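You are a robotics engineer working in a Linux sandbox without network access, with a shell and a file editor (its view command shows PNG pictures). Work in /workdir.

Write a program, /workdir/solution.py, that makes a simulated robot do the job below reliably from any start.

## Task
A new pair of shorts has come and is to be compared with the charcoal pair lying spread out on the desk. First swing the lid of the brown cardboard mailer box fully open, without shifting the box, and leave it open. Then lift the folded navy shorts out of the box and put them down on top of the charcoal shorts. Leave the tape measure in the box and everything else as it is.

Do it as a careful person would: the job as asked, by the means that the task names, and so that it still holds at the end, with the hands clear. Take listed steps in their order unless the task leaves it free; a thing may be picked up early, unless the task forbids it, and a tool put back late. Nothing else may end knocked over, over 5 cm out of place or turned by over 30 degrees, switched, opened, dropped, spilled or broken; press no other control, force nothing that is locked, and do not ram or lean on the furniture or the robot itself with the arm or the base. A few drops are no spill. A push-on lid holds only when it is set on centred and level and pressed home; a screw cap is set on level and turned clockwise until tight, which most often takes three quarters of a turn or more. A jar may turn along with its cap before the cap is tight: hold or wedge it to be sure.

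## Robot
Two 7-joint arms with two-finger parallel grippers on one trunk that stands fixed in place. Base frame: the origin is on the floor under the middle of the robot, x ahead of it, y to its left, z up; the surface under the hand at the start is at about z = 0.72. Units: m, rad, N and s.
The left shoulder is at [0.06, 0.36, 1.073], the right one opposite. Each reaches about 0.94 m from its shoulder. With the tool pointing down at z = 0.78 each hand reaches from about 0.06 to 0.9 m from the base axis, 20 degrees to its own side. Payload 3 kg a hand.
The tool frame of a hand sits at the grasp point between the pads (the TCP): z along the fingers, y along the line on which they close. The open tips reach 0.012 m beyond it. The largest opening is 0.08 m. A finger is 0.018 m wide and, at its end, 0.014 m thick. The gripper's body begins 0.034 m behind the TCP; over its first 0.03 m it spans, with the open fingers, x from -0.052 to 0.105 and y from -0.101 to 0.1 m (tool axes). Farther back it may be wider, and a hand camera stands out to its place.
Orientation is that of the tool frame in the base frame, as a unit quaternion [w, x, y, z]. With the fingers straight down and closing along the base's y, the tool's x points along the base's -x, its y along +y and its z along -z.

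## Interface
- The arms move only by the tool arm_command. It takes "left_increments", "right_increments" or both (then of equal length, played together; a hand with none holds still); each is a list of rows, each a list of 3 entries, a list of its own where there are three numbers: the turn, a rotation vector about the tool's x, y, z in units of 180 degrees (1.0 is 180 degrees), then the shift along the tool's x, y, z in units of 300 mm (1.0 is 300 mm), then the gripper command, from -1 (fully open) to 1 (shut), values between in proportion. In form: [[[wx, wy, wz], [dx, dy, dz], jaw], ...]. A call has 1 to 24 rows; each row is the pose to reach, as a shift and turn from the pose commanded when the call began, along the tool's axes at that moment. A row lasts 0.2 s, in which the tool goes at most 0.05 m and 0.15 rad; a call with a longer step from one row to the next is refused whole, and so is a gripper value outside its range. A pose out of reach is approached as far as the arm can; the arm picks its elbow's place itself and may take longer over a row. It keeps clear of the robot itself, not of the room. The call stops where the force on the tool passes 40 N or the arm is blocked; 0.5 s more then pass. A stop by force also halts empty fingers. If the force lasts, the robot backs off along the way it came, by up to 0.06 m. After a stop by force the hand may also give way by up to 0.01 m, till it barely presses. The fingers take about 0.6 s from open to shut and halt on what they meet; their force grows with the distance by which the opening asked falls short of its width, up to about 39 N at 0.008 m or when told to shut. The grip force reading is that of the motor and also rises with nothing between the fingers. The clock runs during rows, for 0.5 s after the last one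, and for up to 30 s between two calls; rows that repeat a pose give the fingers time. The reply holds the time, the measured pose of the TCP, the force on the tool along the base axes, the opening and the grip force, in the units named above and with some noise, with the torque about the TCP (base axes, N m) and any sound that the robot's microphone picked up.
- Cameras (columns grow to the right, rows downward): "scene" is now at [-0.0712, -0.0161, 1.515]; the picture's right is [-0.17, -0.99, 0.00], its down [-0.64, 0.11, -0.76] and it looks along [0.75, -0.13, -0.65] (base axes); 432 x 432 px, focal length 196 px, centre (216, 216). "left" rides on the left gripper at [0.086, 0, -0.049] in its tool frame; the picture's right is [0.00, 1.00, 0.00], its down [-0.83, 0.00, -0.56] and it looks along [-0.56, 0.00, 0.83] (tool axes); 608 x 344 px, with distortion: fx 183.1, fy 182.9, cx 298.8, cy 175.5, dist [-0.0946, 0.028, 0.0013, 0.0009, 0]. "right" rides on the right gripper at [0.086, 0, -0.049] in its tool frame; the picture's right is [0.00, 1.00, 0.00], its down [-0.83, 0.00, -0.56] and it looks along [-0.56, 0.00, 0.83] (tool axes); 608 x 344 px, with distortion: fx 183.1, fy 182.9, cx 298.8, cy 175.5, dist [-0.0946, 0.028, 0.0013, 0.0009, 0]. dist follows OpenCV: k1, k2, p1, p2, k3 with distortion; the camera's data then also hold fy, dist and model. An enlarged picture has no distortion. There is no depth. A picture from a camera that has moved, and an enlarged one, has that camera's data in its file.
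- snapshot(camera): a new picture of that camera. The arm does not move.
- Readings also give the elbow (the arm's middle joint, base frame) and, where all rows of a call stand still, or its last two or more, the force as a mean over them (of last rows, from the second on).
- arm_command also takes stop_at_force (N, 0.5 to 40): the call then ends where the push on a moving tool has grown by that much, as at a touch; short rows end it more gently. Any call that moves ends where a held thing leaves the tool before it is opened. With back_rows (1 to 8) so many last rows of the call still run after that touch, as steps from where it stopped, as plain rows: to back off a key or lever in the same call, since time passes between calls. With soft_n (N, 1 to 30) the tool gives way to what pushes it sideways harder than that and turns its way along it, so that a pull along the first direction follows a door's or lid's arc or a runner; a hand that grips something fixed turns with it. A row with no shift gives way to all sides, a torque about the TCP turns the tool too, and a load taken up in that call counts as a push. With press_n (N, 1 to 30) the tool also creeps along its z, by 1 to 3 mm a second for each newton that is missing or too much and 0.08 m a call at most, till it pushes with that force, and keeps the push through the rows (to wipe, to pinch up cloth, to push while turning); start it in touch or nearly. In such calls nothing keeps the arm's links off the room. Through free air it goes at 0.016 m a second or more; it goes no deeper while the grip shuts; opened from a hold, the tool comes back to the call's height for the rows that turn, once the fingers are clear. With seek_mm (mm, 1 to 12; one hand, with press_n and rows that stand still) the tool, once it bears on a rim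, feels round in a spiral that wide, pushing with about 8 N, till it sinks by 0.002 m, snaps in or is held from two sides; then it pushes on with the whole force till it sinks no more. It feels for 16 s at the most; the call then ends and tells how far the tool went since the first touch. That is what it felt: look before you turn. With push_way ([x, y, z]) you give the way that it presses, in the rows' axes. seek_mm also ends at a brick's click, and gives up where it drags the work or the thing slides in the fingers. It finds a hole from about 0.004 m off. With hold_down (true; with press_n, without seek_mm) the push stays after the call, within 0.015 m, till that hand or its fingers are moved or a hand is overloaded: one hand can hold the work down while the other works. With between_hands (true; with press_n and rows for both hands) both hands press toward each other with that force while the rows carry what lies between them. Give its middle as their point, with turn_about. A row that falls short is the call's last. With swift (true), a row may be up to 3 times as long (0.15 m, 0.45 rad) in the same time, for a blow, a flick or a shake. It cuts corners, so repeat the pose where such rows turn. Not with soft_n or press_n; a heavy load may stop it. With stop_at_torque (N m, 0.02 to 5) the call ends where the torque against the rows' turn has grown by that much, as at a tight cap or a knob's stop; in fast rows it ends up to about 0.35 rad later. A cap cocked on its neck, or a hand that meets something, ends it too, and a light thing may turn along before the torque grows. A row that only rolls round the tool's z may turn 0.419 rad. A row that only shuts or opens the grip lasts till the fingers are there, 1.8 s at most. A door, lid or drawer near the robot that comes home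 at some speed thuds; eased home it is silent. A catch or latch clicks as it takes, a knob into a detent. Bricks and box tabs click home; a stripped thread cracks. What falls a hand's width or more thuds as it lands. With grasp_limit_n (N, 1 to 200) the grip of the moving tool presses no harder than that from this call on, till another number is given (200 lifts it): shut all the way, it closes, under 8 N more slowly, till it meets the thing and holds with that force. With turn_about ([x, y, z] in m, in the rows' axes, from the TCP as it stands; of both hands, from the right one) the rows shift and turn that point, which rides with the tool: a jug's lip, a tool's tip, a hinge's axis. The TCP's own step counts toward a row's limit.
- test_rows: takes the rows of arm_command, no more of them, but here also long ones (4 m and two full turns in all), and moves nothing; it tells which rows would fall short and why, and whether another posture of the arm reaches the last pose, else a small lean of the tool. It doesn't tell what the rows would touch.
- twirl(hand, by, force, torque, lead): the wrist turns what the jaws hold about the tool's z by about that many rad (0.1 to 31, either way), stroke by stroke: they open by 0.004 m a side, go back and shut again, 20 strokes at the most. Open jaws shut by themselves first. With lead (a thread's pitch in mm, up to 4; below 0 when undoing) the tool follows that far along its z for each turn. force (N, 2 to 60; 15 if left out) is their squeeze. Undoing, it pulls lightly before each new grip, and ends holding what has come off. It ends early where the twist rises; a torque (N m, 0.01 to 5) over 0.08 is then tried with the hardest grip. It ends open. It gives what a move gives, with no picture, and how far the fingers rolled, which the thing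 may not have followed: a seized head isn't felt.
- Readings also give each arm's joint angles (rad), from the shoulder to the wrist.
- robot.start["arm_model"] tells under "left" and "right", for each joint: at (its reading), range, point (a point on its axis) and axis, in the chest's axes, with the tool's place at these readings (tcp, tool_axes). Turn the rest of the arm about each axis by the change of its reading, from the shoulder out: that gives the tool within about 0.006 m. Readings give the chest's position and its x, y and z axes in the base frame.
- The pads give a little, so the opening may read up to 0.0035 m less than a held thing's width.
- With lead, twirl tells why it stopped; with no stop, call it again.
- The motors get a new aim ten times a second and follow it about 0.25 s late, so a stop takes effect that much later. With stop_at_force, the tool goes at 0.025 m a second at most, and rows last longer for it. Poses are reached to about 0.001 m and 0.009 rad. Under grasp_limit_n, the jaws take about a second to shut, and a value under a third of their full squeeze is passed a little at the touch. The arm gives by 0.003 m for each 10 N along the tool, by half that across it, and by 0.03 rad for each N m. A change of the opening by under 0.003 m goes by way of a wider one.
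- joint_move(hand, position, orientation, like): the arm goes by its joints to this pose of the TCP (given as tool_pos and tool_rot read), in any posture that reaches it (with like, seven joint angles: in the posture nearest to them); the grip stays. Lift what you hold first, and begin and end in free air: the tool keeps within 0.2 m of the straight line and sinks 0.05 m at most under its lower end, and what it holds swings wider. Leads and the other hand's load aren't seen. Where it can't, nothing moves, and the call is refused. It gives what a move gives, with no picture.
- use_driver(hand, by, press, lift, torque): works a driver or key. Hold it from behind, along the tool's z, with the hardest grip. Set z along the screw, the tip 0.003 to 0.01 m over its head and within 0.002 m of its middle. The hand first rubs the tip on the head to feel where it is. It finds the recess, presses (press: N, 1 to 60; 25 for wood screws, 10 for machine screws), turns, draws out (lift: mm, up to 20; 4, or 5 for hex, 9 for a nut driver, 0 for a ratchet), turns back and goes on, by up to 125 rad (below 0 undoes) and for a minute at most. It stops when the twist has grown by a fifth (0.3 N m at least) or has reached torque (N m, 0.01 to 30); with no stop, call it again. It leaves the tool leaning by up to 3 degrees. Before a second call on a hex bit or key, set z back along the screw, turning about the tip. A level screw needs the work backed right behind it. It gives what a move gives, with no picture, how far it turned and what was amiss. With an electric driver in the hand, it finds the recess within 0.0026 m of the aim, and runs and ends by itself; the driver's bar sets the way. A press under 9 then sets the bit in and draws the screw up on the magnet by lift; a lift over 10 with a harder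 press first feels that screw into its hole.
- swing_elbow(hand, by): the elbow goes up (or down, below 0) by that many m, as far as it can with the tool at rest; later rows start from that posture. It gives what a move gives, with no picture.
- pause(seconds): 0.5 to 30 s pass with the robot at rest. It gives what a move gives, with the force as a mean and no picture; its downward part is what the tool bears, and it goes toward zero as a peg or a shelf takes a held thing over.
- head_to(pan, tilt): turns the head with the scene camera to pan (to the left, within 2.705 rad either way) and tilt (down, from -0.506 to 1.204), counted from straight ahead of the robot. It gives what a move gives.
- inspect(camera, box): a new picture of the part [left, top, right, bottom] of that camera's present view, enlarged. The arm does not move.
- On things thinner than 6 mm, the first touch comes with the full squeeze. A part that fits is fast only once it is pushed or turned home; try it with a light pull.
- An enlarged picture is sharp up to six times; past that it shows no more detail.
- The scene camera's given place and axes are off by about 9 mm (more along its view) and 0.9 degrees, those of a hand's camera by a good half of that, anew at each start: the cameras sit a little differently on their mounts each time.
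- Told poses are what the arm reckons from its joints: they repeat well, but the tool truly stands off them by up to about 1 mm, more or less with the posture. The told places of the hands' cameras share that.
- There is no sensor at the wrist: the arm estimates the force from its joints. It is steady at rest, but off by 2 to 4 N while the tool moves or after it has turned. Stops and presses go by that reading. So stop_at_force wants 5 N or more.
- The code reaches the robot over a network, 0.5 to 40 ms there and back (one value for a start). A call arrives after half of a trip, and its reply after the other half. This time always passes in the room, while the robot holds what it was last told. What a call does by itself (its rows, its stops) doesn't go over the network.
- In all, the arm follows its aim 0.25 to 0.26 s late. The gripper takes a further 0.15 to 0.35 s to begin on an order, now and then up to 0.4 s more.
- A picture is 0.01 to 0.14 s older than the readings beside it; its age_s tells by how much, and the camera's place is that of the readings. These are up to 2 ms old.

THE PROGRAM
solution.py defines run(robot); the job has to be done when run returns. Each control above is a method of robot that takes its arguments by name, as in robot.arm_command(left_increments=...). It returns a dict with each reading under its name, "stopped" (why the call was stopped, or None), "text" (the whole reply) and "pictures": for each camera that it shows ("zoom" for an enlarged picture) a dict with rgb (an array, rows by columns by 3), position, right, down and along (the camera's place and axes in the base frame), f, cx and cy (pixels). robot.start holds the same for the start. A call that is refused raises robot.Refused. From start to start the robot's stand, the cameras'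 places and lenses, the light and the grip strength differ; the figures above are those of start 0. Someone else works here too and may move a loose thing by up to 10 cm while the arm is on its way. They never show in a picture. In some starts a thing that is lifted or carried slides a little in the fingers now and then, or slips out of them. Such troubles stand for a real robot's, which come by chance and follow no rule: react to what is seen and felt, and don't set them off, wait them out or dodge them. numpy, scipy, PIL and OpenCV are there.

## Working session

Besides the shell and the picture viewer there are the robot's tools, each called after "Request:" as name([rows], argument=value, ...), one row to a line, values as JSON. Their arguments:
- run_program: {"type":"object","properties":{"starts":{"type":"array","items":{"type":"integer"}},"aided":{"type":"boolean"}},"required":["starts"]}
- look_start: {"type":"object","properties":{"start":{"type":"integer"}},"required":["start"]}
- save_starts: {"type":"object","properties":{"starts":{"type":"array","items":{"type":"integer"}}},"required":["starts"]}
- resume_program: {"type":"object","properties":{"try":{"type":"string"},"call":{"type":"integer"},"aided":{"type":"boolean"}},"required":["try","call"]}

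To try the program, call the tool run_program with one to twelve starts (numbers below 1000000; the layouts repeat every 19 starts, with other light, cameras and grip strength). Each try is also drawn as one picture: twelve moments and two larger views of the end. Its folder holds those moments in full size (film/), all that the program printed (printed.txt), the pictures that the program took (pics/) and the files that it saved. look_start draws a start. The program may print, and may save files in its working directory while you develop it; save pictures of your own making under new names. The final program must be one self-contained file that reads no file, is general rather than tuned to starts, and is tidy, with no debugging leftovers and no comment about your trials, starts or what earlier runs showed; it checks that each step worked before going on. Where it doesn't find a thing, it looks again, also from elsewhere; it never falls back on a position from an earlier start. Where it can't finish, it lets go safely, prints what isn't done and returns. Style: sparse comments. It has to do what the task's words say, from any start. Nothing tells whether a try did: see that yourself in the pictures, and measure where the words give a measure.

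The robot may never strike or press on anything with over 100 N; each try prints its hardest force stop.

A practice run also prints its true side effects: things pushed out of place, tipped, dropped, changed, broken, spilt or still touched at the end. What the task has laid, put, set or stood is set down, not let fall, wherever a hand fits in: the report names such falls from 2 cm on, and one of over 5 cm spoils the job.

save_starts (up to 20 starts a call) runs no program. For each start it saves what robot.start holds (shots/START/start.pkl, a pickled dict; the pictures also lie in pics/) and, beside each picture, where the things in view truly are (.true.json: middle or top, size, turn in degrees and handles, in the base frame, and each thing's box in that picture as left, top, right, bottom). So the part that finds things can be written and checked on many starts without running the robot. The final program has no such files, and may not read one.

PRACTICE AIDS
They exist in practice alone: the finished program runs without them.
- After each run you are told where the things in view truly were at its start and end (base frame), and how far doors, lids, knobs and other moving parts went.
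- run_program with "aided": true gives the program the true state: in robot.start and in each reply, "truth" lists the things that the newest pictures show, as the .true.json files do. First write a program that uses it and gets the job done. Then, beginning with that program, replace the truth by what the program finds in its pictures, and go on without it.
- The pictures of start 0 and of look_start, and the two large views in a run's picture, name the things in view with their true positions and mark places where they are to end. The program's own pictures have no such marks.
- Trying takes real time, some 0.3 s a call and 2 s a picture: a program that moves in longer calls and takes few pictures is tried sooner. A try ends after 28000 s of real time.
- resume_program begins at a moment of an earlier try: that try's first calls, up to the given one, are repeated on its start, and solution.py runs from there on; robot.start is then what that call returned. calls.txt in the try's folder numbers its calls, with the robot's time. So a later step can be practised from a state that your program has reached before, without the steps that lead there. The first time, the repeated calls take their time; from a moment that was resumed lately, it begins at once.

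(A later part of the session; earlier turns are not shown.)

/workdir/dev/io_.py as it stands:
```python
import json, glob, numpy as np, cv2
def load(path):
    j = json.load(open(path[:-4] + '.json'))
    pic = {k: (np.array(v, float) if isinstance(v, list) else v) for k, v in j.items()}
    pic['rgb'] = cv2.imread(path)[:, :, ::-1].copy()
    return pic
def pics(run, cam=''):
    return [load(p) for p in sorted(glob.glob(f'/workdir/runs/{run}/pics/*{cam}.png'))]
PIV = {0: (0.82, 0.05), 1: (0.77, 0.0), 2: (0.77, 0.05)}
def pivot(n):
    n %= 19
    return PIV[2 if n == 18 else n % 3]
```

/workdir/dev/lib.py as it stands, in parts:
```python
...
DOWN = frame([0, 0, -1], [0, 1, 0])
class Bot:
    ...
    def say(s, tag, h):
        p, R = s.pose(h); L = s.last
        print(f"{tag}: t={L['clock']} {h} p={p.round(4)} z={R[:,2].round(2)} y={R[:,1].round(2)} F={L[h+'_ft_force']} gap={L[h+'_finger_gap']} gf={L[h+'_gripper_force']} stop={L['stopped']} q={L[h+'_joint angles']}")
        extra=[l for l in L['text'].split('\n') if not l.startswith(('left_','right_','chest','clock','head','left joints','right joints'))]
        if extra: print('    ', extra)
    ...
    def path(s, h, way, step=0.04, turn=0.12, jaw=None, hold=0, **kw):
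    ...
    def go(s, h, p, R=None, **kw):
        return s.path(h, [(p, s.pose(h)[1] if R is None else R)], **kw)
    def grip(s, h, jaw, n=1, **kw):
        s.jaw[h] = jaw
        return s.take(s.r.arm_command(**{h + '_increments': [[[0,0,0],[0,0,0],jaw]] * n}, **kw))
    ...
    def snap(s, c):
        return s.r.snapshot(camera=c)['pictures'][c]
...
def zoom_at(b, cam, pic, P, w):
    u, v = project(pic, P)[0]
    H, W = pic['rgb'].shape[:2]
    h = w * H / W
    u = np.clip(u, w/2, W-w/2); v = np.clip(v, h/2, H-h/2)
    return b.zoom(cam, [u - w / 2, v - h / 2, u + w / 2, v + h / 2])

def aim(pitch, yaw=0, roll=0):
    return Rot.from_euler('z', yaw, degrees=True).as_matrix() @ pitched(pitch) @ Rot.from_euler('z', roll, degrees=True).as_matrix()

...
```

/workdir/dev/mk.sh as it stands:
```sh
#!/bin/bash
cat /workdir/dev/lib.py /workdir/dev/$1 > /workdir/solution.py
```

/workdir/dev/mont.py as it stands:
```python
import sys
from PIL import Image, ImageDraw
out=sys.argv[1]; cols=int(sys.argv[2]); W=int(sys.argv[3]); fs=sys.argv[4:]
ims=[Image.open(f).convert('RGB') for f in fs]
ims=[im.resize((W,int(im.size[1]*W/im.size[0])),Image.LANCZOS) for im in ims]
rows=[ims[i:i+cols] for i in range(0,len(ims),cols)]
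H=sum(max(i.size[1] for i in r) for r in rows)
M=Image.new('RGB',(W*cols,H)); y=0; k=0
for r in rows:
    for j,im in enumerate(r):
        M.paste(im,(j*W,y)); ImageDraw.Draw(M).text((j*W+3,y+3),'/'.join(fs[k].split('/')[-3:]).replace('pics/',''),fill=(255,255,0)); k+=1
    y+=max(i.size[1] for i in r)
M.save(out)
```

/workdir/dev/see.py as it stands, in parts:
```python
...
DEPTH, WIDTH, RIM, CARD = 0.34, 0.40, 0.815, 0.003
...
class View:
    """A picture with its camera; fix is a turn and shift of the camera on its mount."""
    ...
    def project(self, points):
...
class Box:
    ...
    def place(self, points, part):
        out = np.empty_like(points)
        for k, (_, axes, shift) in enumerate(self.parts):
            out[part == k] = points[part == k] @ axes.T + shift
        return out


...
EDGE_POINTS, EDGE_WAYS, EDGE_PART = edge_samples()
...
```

View /workdir/pics/m.png

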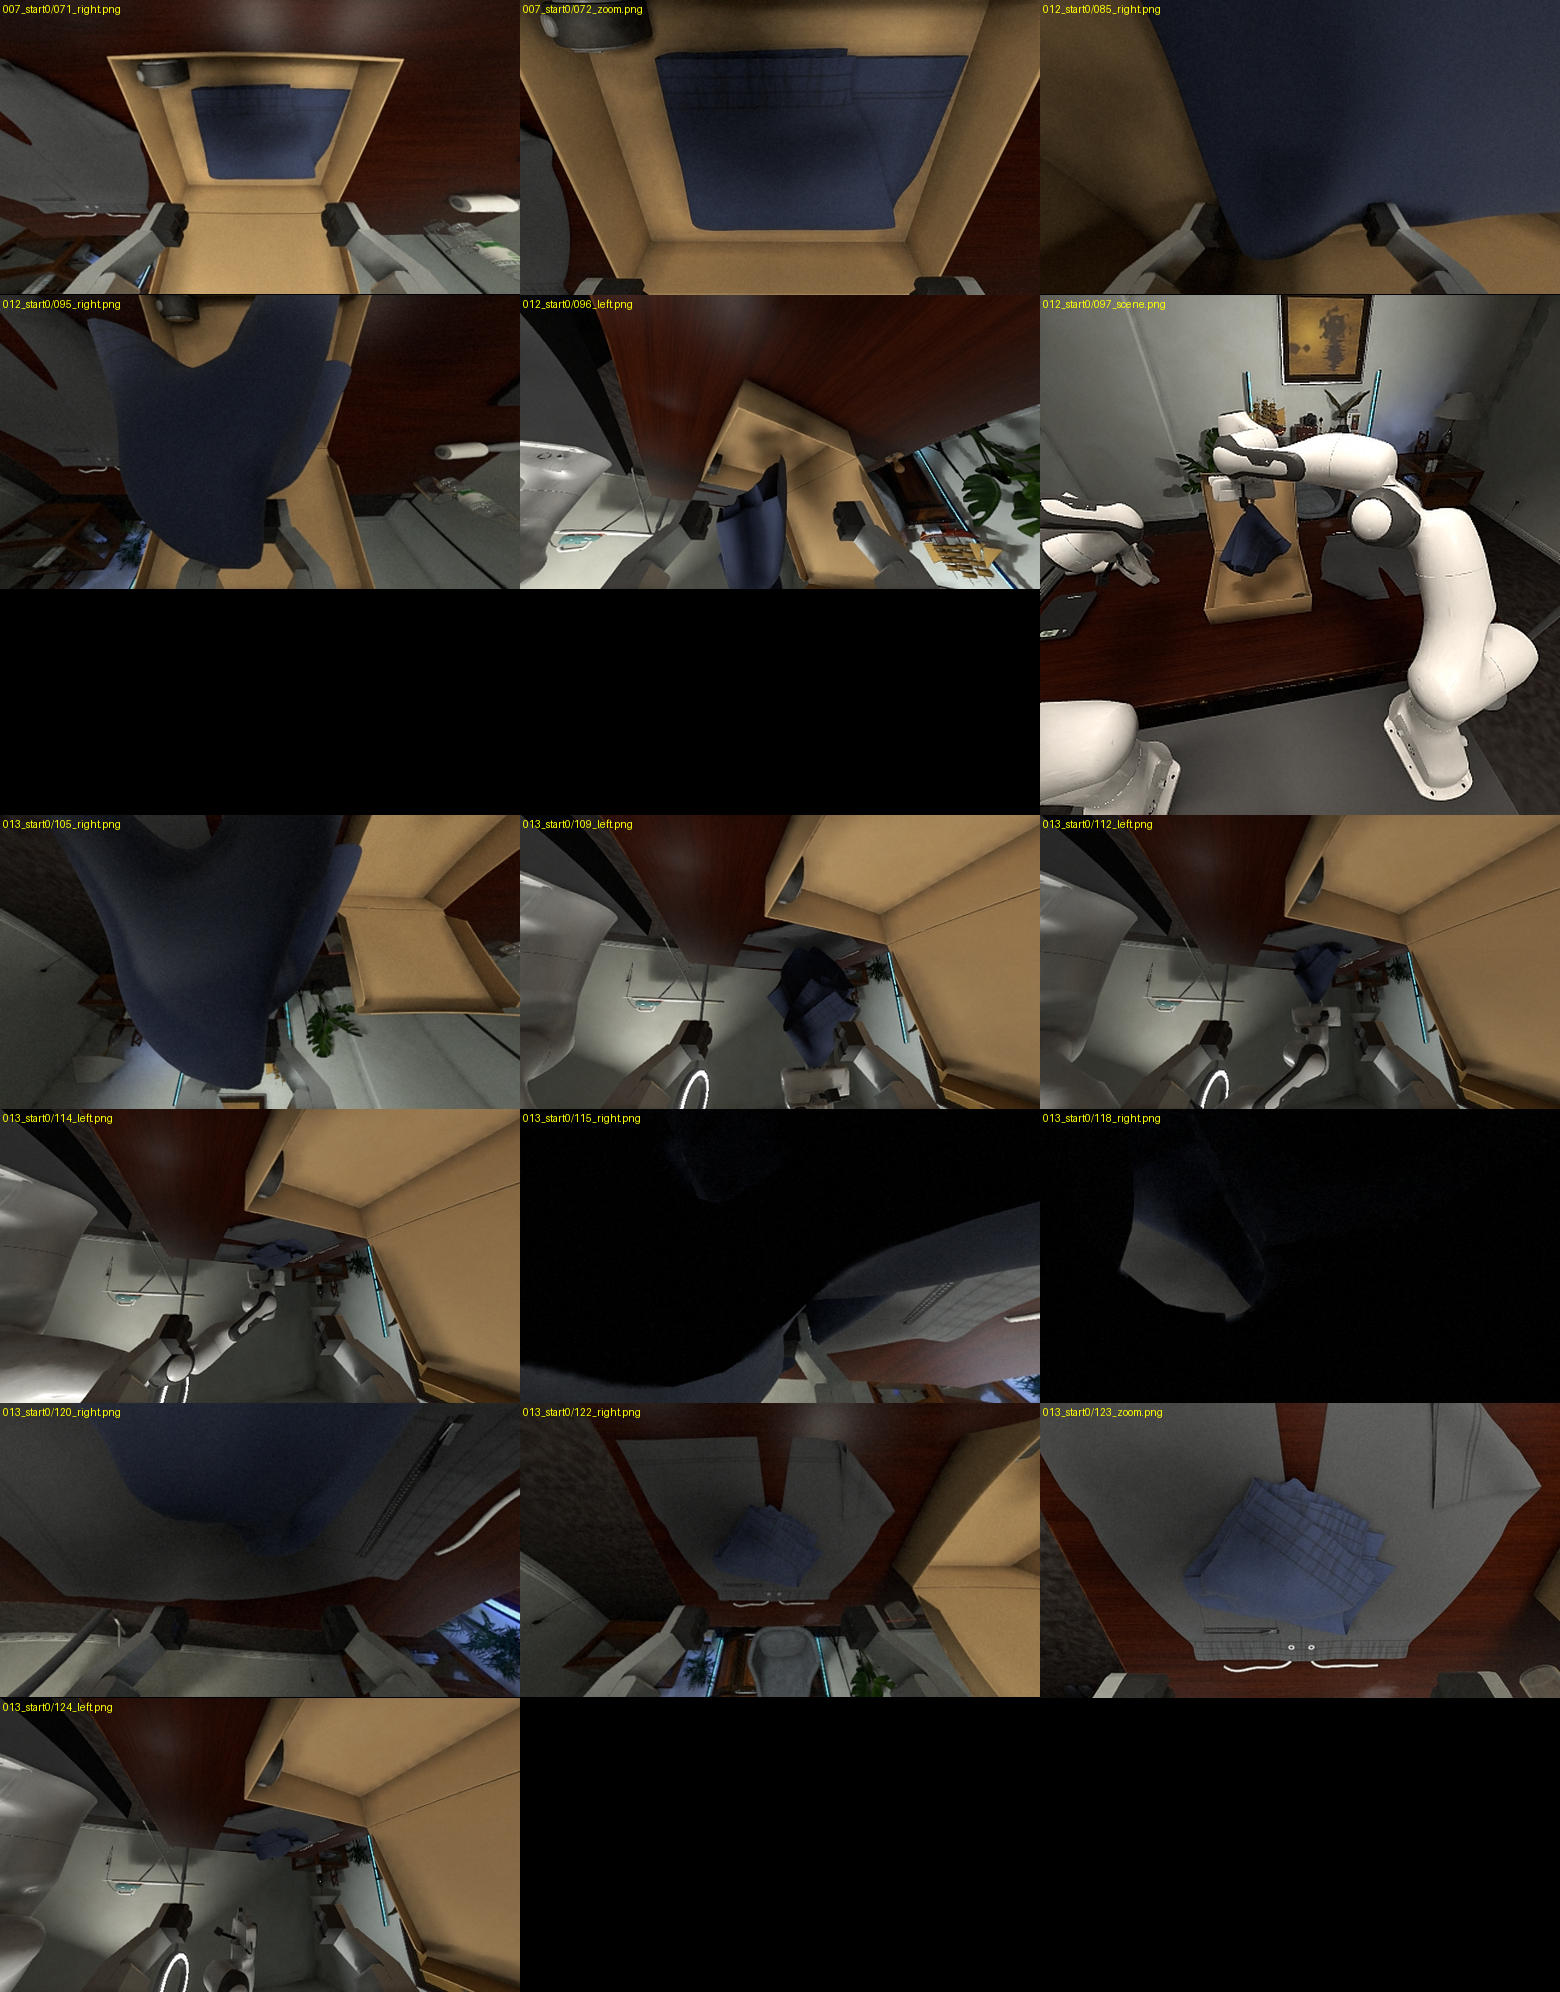

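```bash
cd /workdir; tail -22 runs/012_start0/calls.txt | tr '\n' ';'; grep -n "resum" -i runs/013_start0/printed.txt | head -3; head -5 runs/013_start0/printed.txt | cut -c1-200
cat > dev/e13.py <<'E'

def run(robot):
    b = Bot(robot)
    goal = np.array([0.75, -0.533, 0])
    d = np.array([-1.0, 0, 0])
    end = goal + 0.135 * d
    S = 0.34
    b.go('right', end - S * d + [-0.05, 0, 1.16], aim(40), step=0.02, turn=0.08, hold=2); b.say('over', 'right')
    b.go('right', end - S * d + [0, 0, 1.10], aim(40), step=0.02, hold=3); b.say('start', 'right')
    b.snap('left')
    b.path('right', [(end - S / 2 * d + [0, 0, 0.92], aim(15)), (end + [0, 0, 0.765], aim(0))], step=0.015); b.say('end', 'right')
    b.snap('left')
    b.grip('right', -1, 5); b.say('open', 'right')
    b.go('right', end + 0.03 * d + [0, 0, 0.83], DOWN, step=0.015)
    b.go('right', [0.6, -0.53, 1.05], DOWN)
    p = b.snap('right'); zoom_at(b, 'right', p, [0.737, -0.533, 0.73], 300); b.snap('left')
E
dev/mk.sh e13.py
```

```text
63 64.4 s snapshot;64 67.0 s arm_command;65 70.3 s arm_command;66 71.8 s arm_command;67 74.4 s arm_command;68 74.4 s snapshot;69 78.1 s arm_command;70 78.1 s snapshot;71 79.2 s arm_command;72 80.9 s arm_command;73 80.9 s snapshot;74 81.0 s snapshot;75 84.6 s arm_command;76 84.6 s snapshot;77 84.6 s snapshot;78 84.6 s snapshot;79 86.8 s arm_command;80 92.3 s arm_command;81 93.6 s arm_command;82 96.1 s arm_command;83 96.1 s snapshot;84 96.1 s snapshot;over: t=101.0 right p=[ 0.7036 -0.3409  1.1993] z=[ 0.21 -0.   -0.98] y=[0.96 0.17 0.21] F=[-0.8, 0.0, 0.4] gap=0.0046 gf=26.0 stop=None q=[-0.225, 0.131, 0.278, 1.639, -0.054, 1.166, 1.461]
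start: t=102.5 right p=[ 0.7026 -0.341   1.1104] z=[ 0.  0. -1.] y=[0.98 0.18 0.  ] F=[-1.5, -0.8, 0.5] gap=0.0046 gf=25.3 stop=None q=[-0.26, 0.283, 0.333, 1.609, -0.096, 1.264, 1.484]
    lid 112.0 [0.826, 0.049, 0.815]
     navy shorts [0.692, -0.321, 0.969] top 1.132 open 0.15 [[0.785, -0.241, 0.917], [0.703, -0.196, 0.964], [0.554, -0.355, 0.943], [0.697, -0.425, 0.76]]
     charcoal shorts [0.739, -0.533, 0.723] top 0.743 open 1.0 [[0.975, -0.73, 0.724], [0.975, -0.331, 0.722], [0.64, -0.228, 0.731], [0.495, -0.848, 0.722]]
```

Request:
resume_program(try="012_start0", call=84)

```text
start 0: the program ran to its end; ended at 116 s after 12 calls; force stops 0; side effects: none; picture: runs/015_start0/film.png
truly, at the start (base frame, m): mailer lid middle [0.627, 0.05, 0.812], turned to -0.0 degrees (shut 0.0, open 112.0); charcoal shorts middle [0.739, -0.533, 0.723], its own corners (two of the hem, then the upper outer ends) [[0.495, -0.848, 0.722], [0.672, -0.356, 0.726], [0.975, -0.331, 0.722], [0.975, -0.73, 0.724]], the middle of its top edge [0.974, -0.53, 0.729], 100% lying open
truly, at the end (base frame, m): mailer lid middle [0.895, 0.049, 0.995], turned to 112.0 degrees (shut 0.0, open 112.0); navy shorts middle [0.705, -0.515, 0.748], its own corners (two of the hem, then the upper outer ends) [[0.927, -0.434, 0.728], [0.934, -0.53, 0.73], [0.717, -0.553, 0.724], [0.656, -0.494, 0.724]], the middle of its top edge [0.626, -0.607, 0.725], 31% lying open; charcoal shorts middle [0.739, -0.533, 0.723], its own corners (two of the hem, then the upper outer ends) [[0.495, -0.848, 0.722], [0.673, -0.356, 0.726], [0.975, -0.331, 0.722], [0.975, -0.73, 0.723]], the middle of its top edge [0.974, -0.53, 0.729], 100% lying open; tape measure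 middle [0.514, -0.109, 0.757], turned -90.0 degrees; mailer box middle [0.656, 0.05, 0.767], turned -90.0 degrees; wide desk drawer middle [0.434, 0.045, 0.614], slid to 0.0 (shut 0.0, open 0.328); back pocket middle [0.84, -0.635, 0.725], its own corners [[0.785, -0.57, 0.723], [0.785, -0.7, 0.726], [0.895, -0.7, 0.724], [0.895, -0.57, 0.724]], 100% lying open; back pocket zip middle [0.895, -0.586, 0.732], slid to 0.0 (shut 0.0, open 0.112)
truly, parts that move: mailer lid turns from 0 (shut) to 112 (open) degrees: -0 at the start, -0 to 112 on the way, 112 at the end; wide desk drawer slides from 0 (shut) to 328 (open) mm: 0 at the start, 0 to 0 on the way, 0 at the end; right top desk drawer slides from 0 (shut) to 367 (open) mm: 0 at the start, 0 to 0 on the way, 0 at the end; right middle desk drawer slides from 0 (shut) to 367 (open) mm: 0 at the start, 0 to 0 on the way, 0 at the end; back pocket zip slides from 0 (shut) to 112 (open) mm: 0 at the start, 0 to 0 on the way, 0 at the end
over: t=100.0 right p=[ 0.9046 -0.5341  1.1611] z=[ 0.65 -0.   -0.76] y=[ 0.  1. -0.] F=[-0.7, 0.3, -1.6] gap=0.0046 gf=26.2 stop=None q=[-0.377, 0.733, 0.257, 1.04, -0.024, 0.696, -0.23]
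start: t=102.4 right p=[ 0.9489 -0.5322  1.1069] z=[ 0.64 -0.   -0.76] y=[ 0.  1. -0.] F=[-0.7, 0.0, -3.0] gap=0.0046 gf=25.3 stop=None q=[-0.265, 1.115, 0.183, 0.49, -0.014, 0.857, -0.237]
     ['right hand out of reach, approached as far as the arm can: row 4 (row 4: the arm is stretched; short by 0.009 m and 0.0 rad)']
end: t=110.0 right p=[ 0.6155 -0.5329  0.7659] z=[ 0.01  0.   -1.  ] y=[0. 1. 0.] F=[1.9, -0.2, 5.9] gap=0.0046 gf=25.0 stop=None q=[-0.375, 0.623, 0.066, 2.068, -0.082, 0.449, -0.246]
open: t=112.5 right p=[ 0.6148 -0.5335  0.7652] z=[-0.  0. -1.] y=[-0.  1.  0.] F=[-1.7, -1.2, 0.9] gap=0.0794 gf=0.2 stop=None q=[-0.375, 0.625, 0.066, 2.065, -0.084, 0.457, -0.25]
```

```bash
cd /workdir; python3 dev/mont.py pics/m.png 3 520 $(ls runs/015_start0/pics/*.png | tail -5) $(ls runs/015_start0/film/* | tail -1); ls runs/015_start0/film
```

```text
00_96s.png
01_96s.png
02_102s.png
03_102s.png
04_102s.png
05_102s.png
06_110s.png
07_110s.png
08_110s.png
09_110s.png
10_116s.png
11_116s.png
```

View /workdir/pics/m.png

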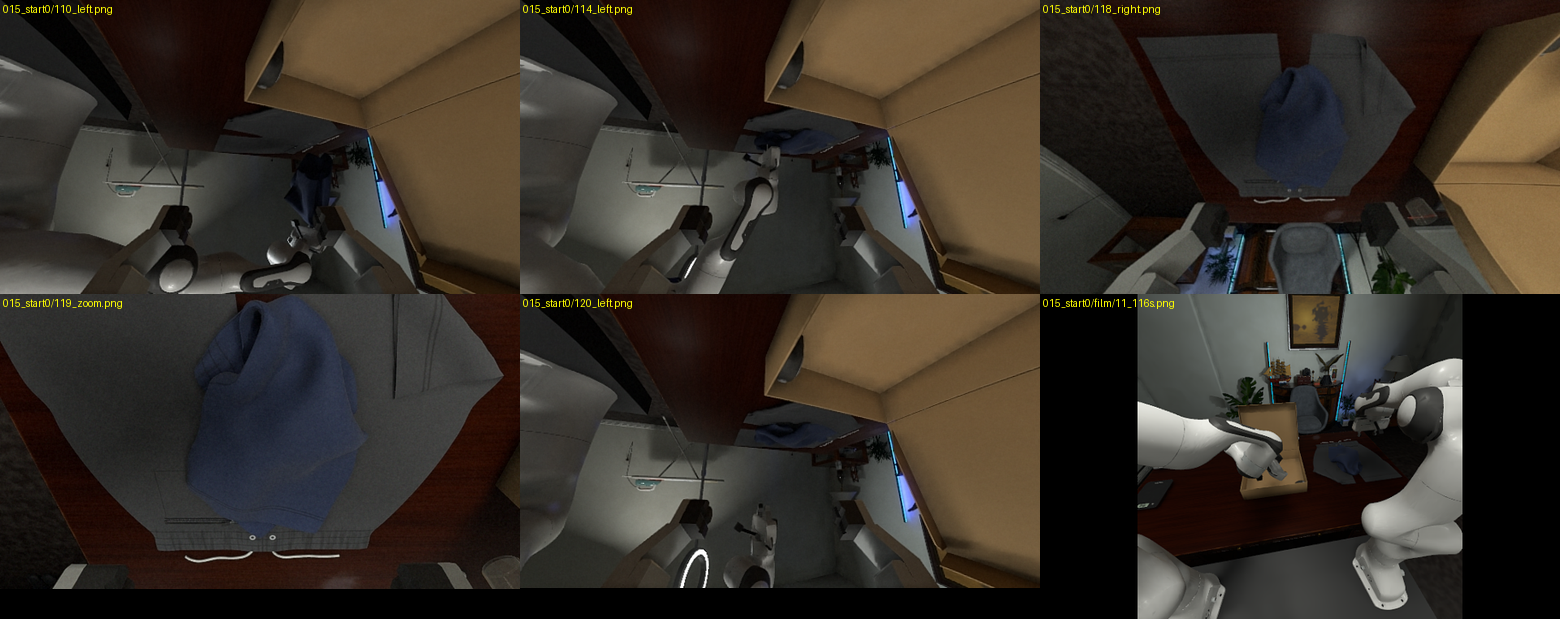

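```bash
cd /workdir; cat > dev/e14.py <<'E'

def run(robot):
    b = Bot(robot)
    goal = np.array([0.76, -0.533, 0]); yaw = -45; dd = -95
    d = np.array([np.cos(np.radians(dd)), np.sin(np.radians(dd)), 0])
    end = goal + 0.14 * d
    R = aim(0, yaw)
    S = 0.38
    b.go('right', end - S * d + [0, 0, 1.17], Rot.from_euler('y', -15, degrees=True).as_matrix() @ R, step=0.02, turn=0.08, hold=4); b.say('over', 'right')
    b.go('right', end - S * d + [0, 0, 1.10], Rot.from_euler('y', -8, degrees=True).as_matrix() @ R, step=0.02); b.say('start', 'right')
    b.path('right', [(end - S / 2 * d + [0, 0, 0.925], R), (end + [0, 0, 0.775], R)], step=0.015); b.say('end', 'right')
    b.snap('left'); b.snap('right')
    b.grip('right', -1, 5); b.say('open', 'right')
    b.go('right', end + 0.03 * d + [0, 0, 0.84], R, step=0.015)
    b.go('right', [0.6, -0.53, 1.05], DOWN)
    p = b.snap('right'); zoom_at(b, 'right', p, [0.737, -0.533, 0.73], 300); b.snap('left')
E
dev/mk.sh e14.py
```

```text
(no output)
```

Request:
resume_program(try="012_start0", call=84)

```text
start 0: the program ran to its end; ended at 115 s after 12 calls; force stops 0; side effects: none; picture: runs/016_start0/film.png
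truly, at the start (base frame, m): mailer lid middle [0.627, 0.05, 0.812], turned to -0.0 degrees (shut 0.0, open 112.0); charcoal shorts middle [0.739, -0.533, 0.723], its own corners (two of the hem, then the upper outer ends) [[0.495, -0.848, 0.722], [0.672, -0.356, 0.726], [0.975, -0.331, 0.722], [0.975, -0.73, 0.724]], the middle of its top edge [0.974, -0.53, 0.729], 100% lying open
truly, at the end (base frame, m): mailer lid middle [0.895, 0.049, 0.995], turned to 112.0 degrees (shut 0.0, open 112.0); navy shorts middle [0.769, -0.556, 0.75], its own corners (two of the hem, then the upper outer ends) [[0.922, -0.395, 0.727], [0.83, -0.416, 0.726], [0.678, -0.461, 0.725], [0.708, -0.46, 0.735]], the middle of its top edge [0.678, -0.597, 0.724], 26% lying open; charcoal shorts middle [0.739, -0.533, 0.723], its own corners (two of the hem, then the upper outer ends) [[0.495, -0.848, 0.722], [0.672, -0.356, 0.726], [0.975, -0.331, 0.722], [0.975, -0.73, 0.723]], the middle of its top edge [0.974, -0.53, 0.729], 100% lying open; tape measure middle [0.514, -0.109, 0.757], turned -90.0 degrees; mailer box middle [0.656, 0.05, 0.767], turned -90.0 degrees; wide desk drawer middle [0.434, 0.045, 0.614], slid to 0.0 (shut 0.0, open 0.328); back pocket middle [0.84, -0.635, 0.724], its own corners [[0.785, -0.57, 0.723], [0.785, -0.7, 0.726], [0.895, -0.7, 0.724], [0.895, -0.57, 0.724]], 100% lying open
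truly, parts that move: mailer lid turns from 0 (shut) to 112 (open) degrees: -0 at the start, -0 to 112 on the way, 112 at the end; wide desk drawer slides from 0 (shut) to 328 (open) mm: 0 at the start, 0 to 0 on the way, 0 at the end; right top desk drawer slides from 0 (shut) to 367 (open) mm: 0 at the start, 0 to 0 on the way, 0 at the end
over: t=99.6 right p=[ 0.7819 -0.2943  1.1698] z=[ 0.26 -0.   -0.96] y=[0.69 0.7  0.18] F=[-1.1, -0.5, 0.8] gap=0.0046 gf=26.2 stop=None q=[-0.162, 0.394, 0.332, 1.377, -0.18, 1.131, 0.972]
start: t=100.9 right p=[ 0.7801 -0.2944  1.1003] z=[ 0.14 -0.   -0.99] y=[0.7  0.71 0.1 ] F=[-0.9, -0.6, 0.5] gap=0.0046 gf=25.1 stop=None q=[-0.148, 0.482, 0.316, 1.382, -0.178, 1.162, 0.967]
end: t=109.2 right p=[ 0.7482 -0.6707  0.7746] z=[ 0.  0. -1.] y=[0.71 0.71 0.  ] F=[0.2, 3.1, 1.9] gap=0.0046 gf=25.7 stop=None q=[-0.531, 1.063, 0.157, 1.19, -0.171, 0.899, 0.436]
open: t=111.7 right p=[ 0.7479 -0.6717  0.7747] z=[ 0.01  0.   -1.  ] y=[0.71 0.7  0.01] F=[-0.6, -0.4, 2.1] gap=0.0796 gf=0.1 stop=None q=[-0.532, 1.061, 0.157, 1.192, -0.168, 0.897, 0.436]
```

```bash
cd /workdir; python3 dev/mont.py pics/m.png 3 520 $(ls runs/016_start0/pics/*.png | tail -5) $(ls runs/016_start0/film/* | tail -1)
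```

```text
(no output)
```

View /workdir/pics/m.png

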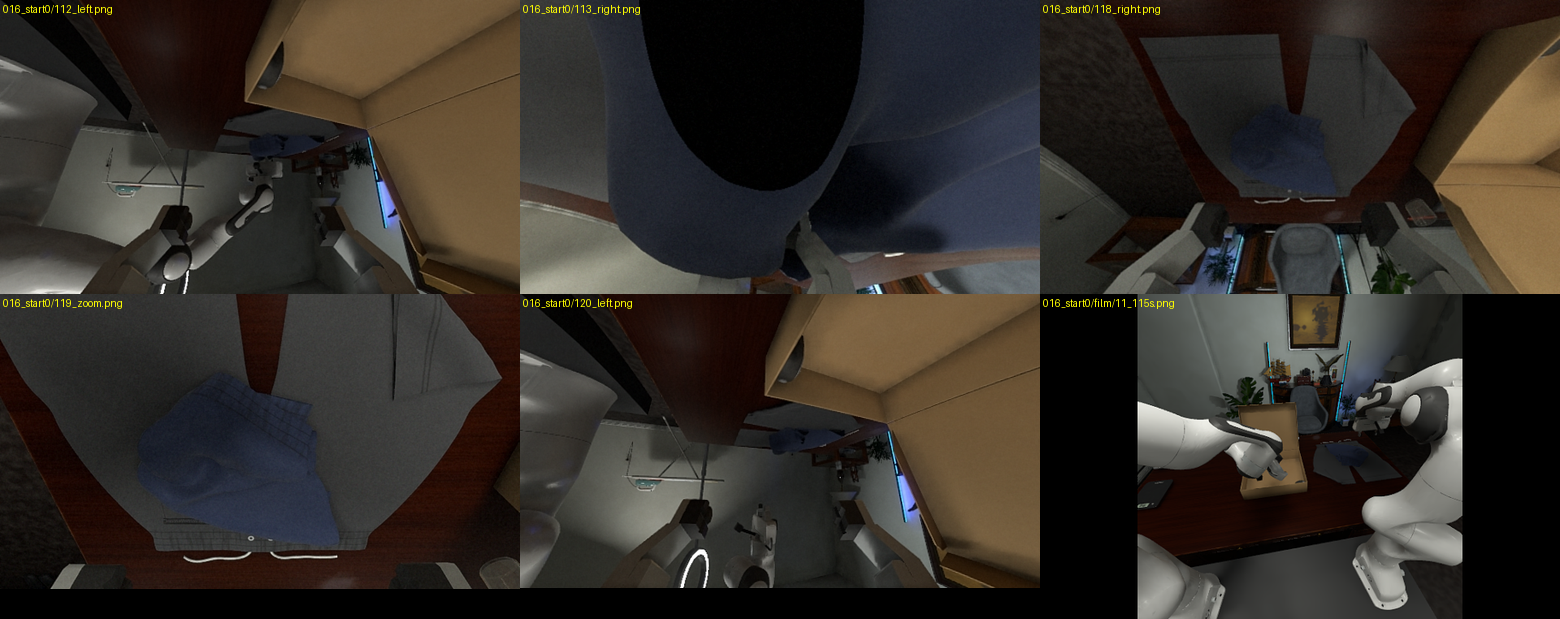

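```bash
cd /workdir; cat > dev/t4.py <<'E'
import sys,time; sys.path.insert(0,'/workdir/dev')
from io_ import *; from see import *
import see
P=pics('014_start0','x') 
ims=[]
import glob
files=['runs/013_start0/pics/105_right.png']+sorted(glob.glob('runs/007_start0/pics/*_left.png'))[1:2]+sorted(glob.glob('runs/007_start0/pics/*_scene.png'))[-1:]+['runs/013_start0/pics/109_left.png']
for f,th in zip(files,(112,81,112,112)):
    p=load(f); v=View(p); box=Box(0.826 if th>100 else 0.823,0.05,0,np.radians(th))
    S=2; im=cv2.resize(p['rgb'],None,fx=S,fy=S)
    w=box.place(EDGE_POINTS,EDGE_PART)
    extra=np.array([[x,y,RIM-d] for x in np.arange(-0.33,-0.005,0.01) for y in (-0.194,0.194) for d in (0.06,)])
    e=box.place(extra,np.ones(len(extra),int))
    for pts,c in ((w,(255,0,0)),(e,(0,255,0))):
        pts=pts[(pts-v.origin)@v.axes[:,2]>0.02]
        for u in v.project(pts):
            if abs(u).max()<2000: cv2.circle(im,tuple(((u+.5)*S).astype(int)),1,c,-1)
    cv2.imwrite(f'pics/o{len(ims)}.png',im[:,:,::-1]); ims.append(1)
E
python3 dev/t4.py; python3 dev/mont.py pics/m.png 2 900 pics/o0.png pics/o1.png pics/o3.png; python3 -c "
import pickle;st=pickle.load(open('shots/0/start.pkl','rb'));print(st['arm_model']['left']['range'],st['arm_model']['right']['range'])"
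```

```text
[[-2.86234, 2.86234], [-1.72788, 1.72788], [-2.86234, 2.86234], [0.10472, 3.03687], [-2.86234, 2.86234], [-0.57596, 3.12414], [-3.64774, 2.07694]] [[-2.86234, 2.86234], [-1.72788, 1.72788], [-2.86234, 2.86234], [0.10472, 3.03687], [-2.86234, 2.86234], [-0.57596, 3.12414], [-3.64774, 2.07694]]
```

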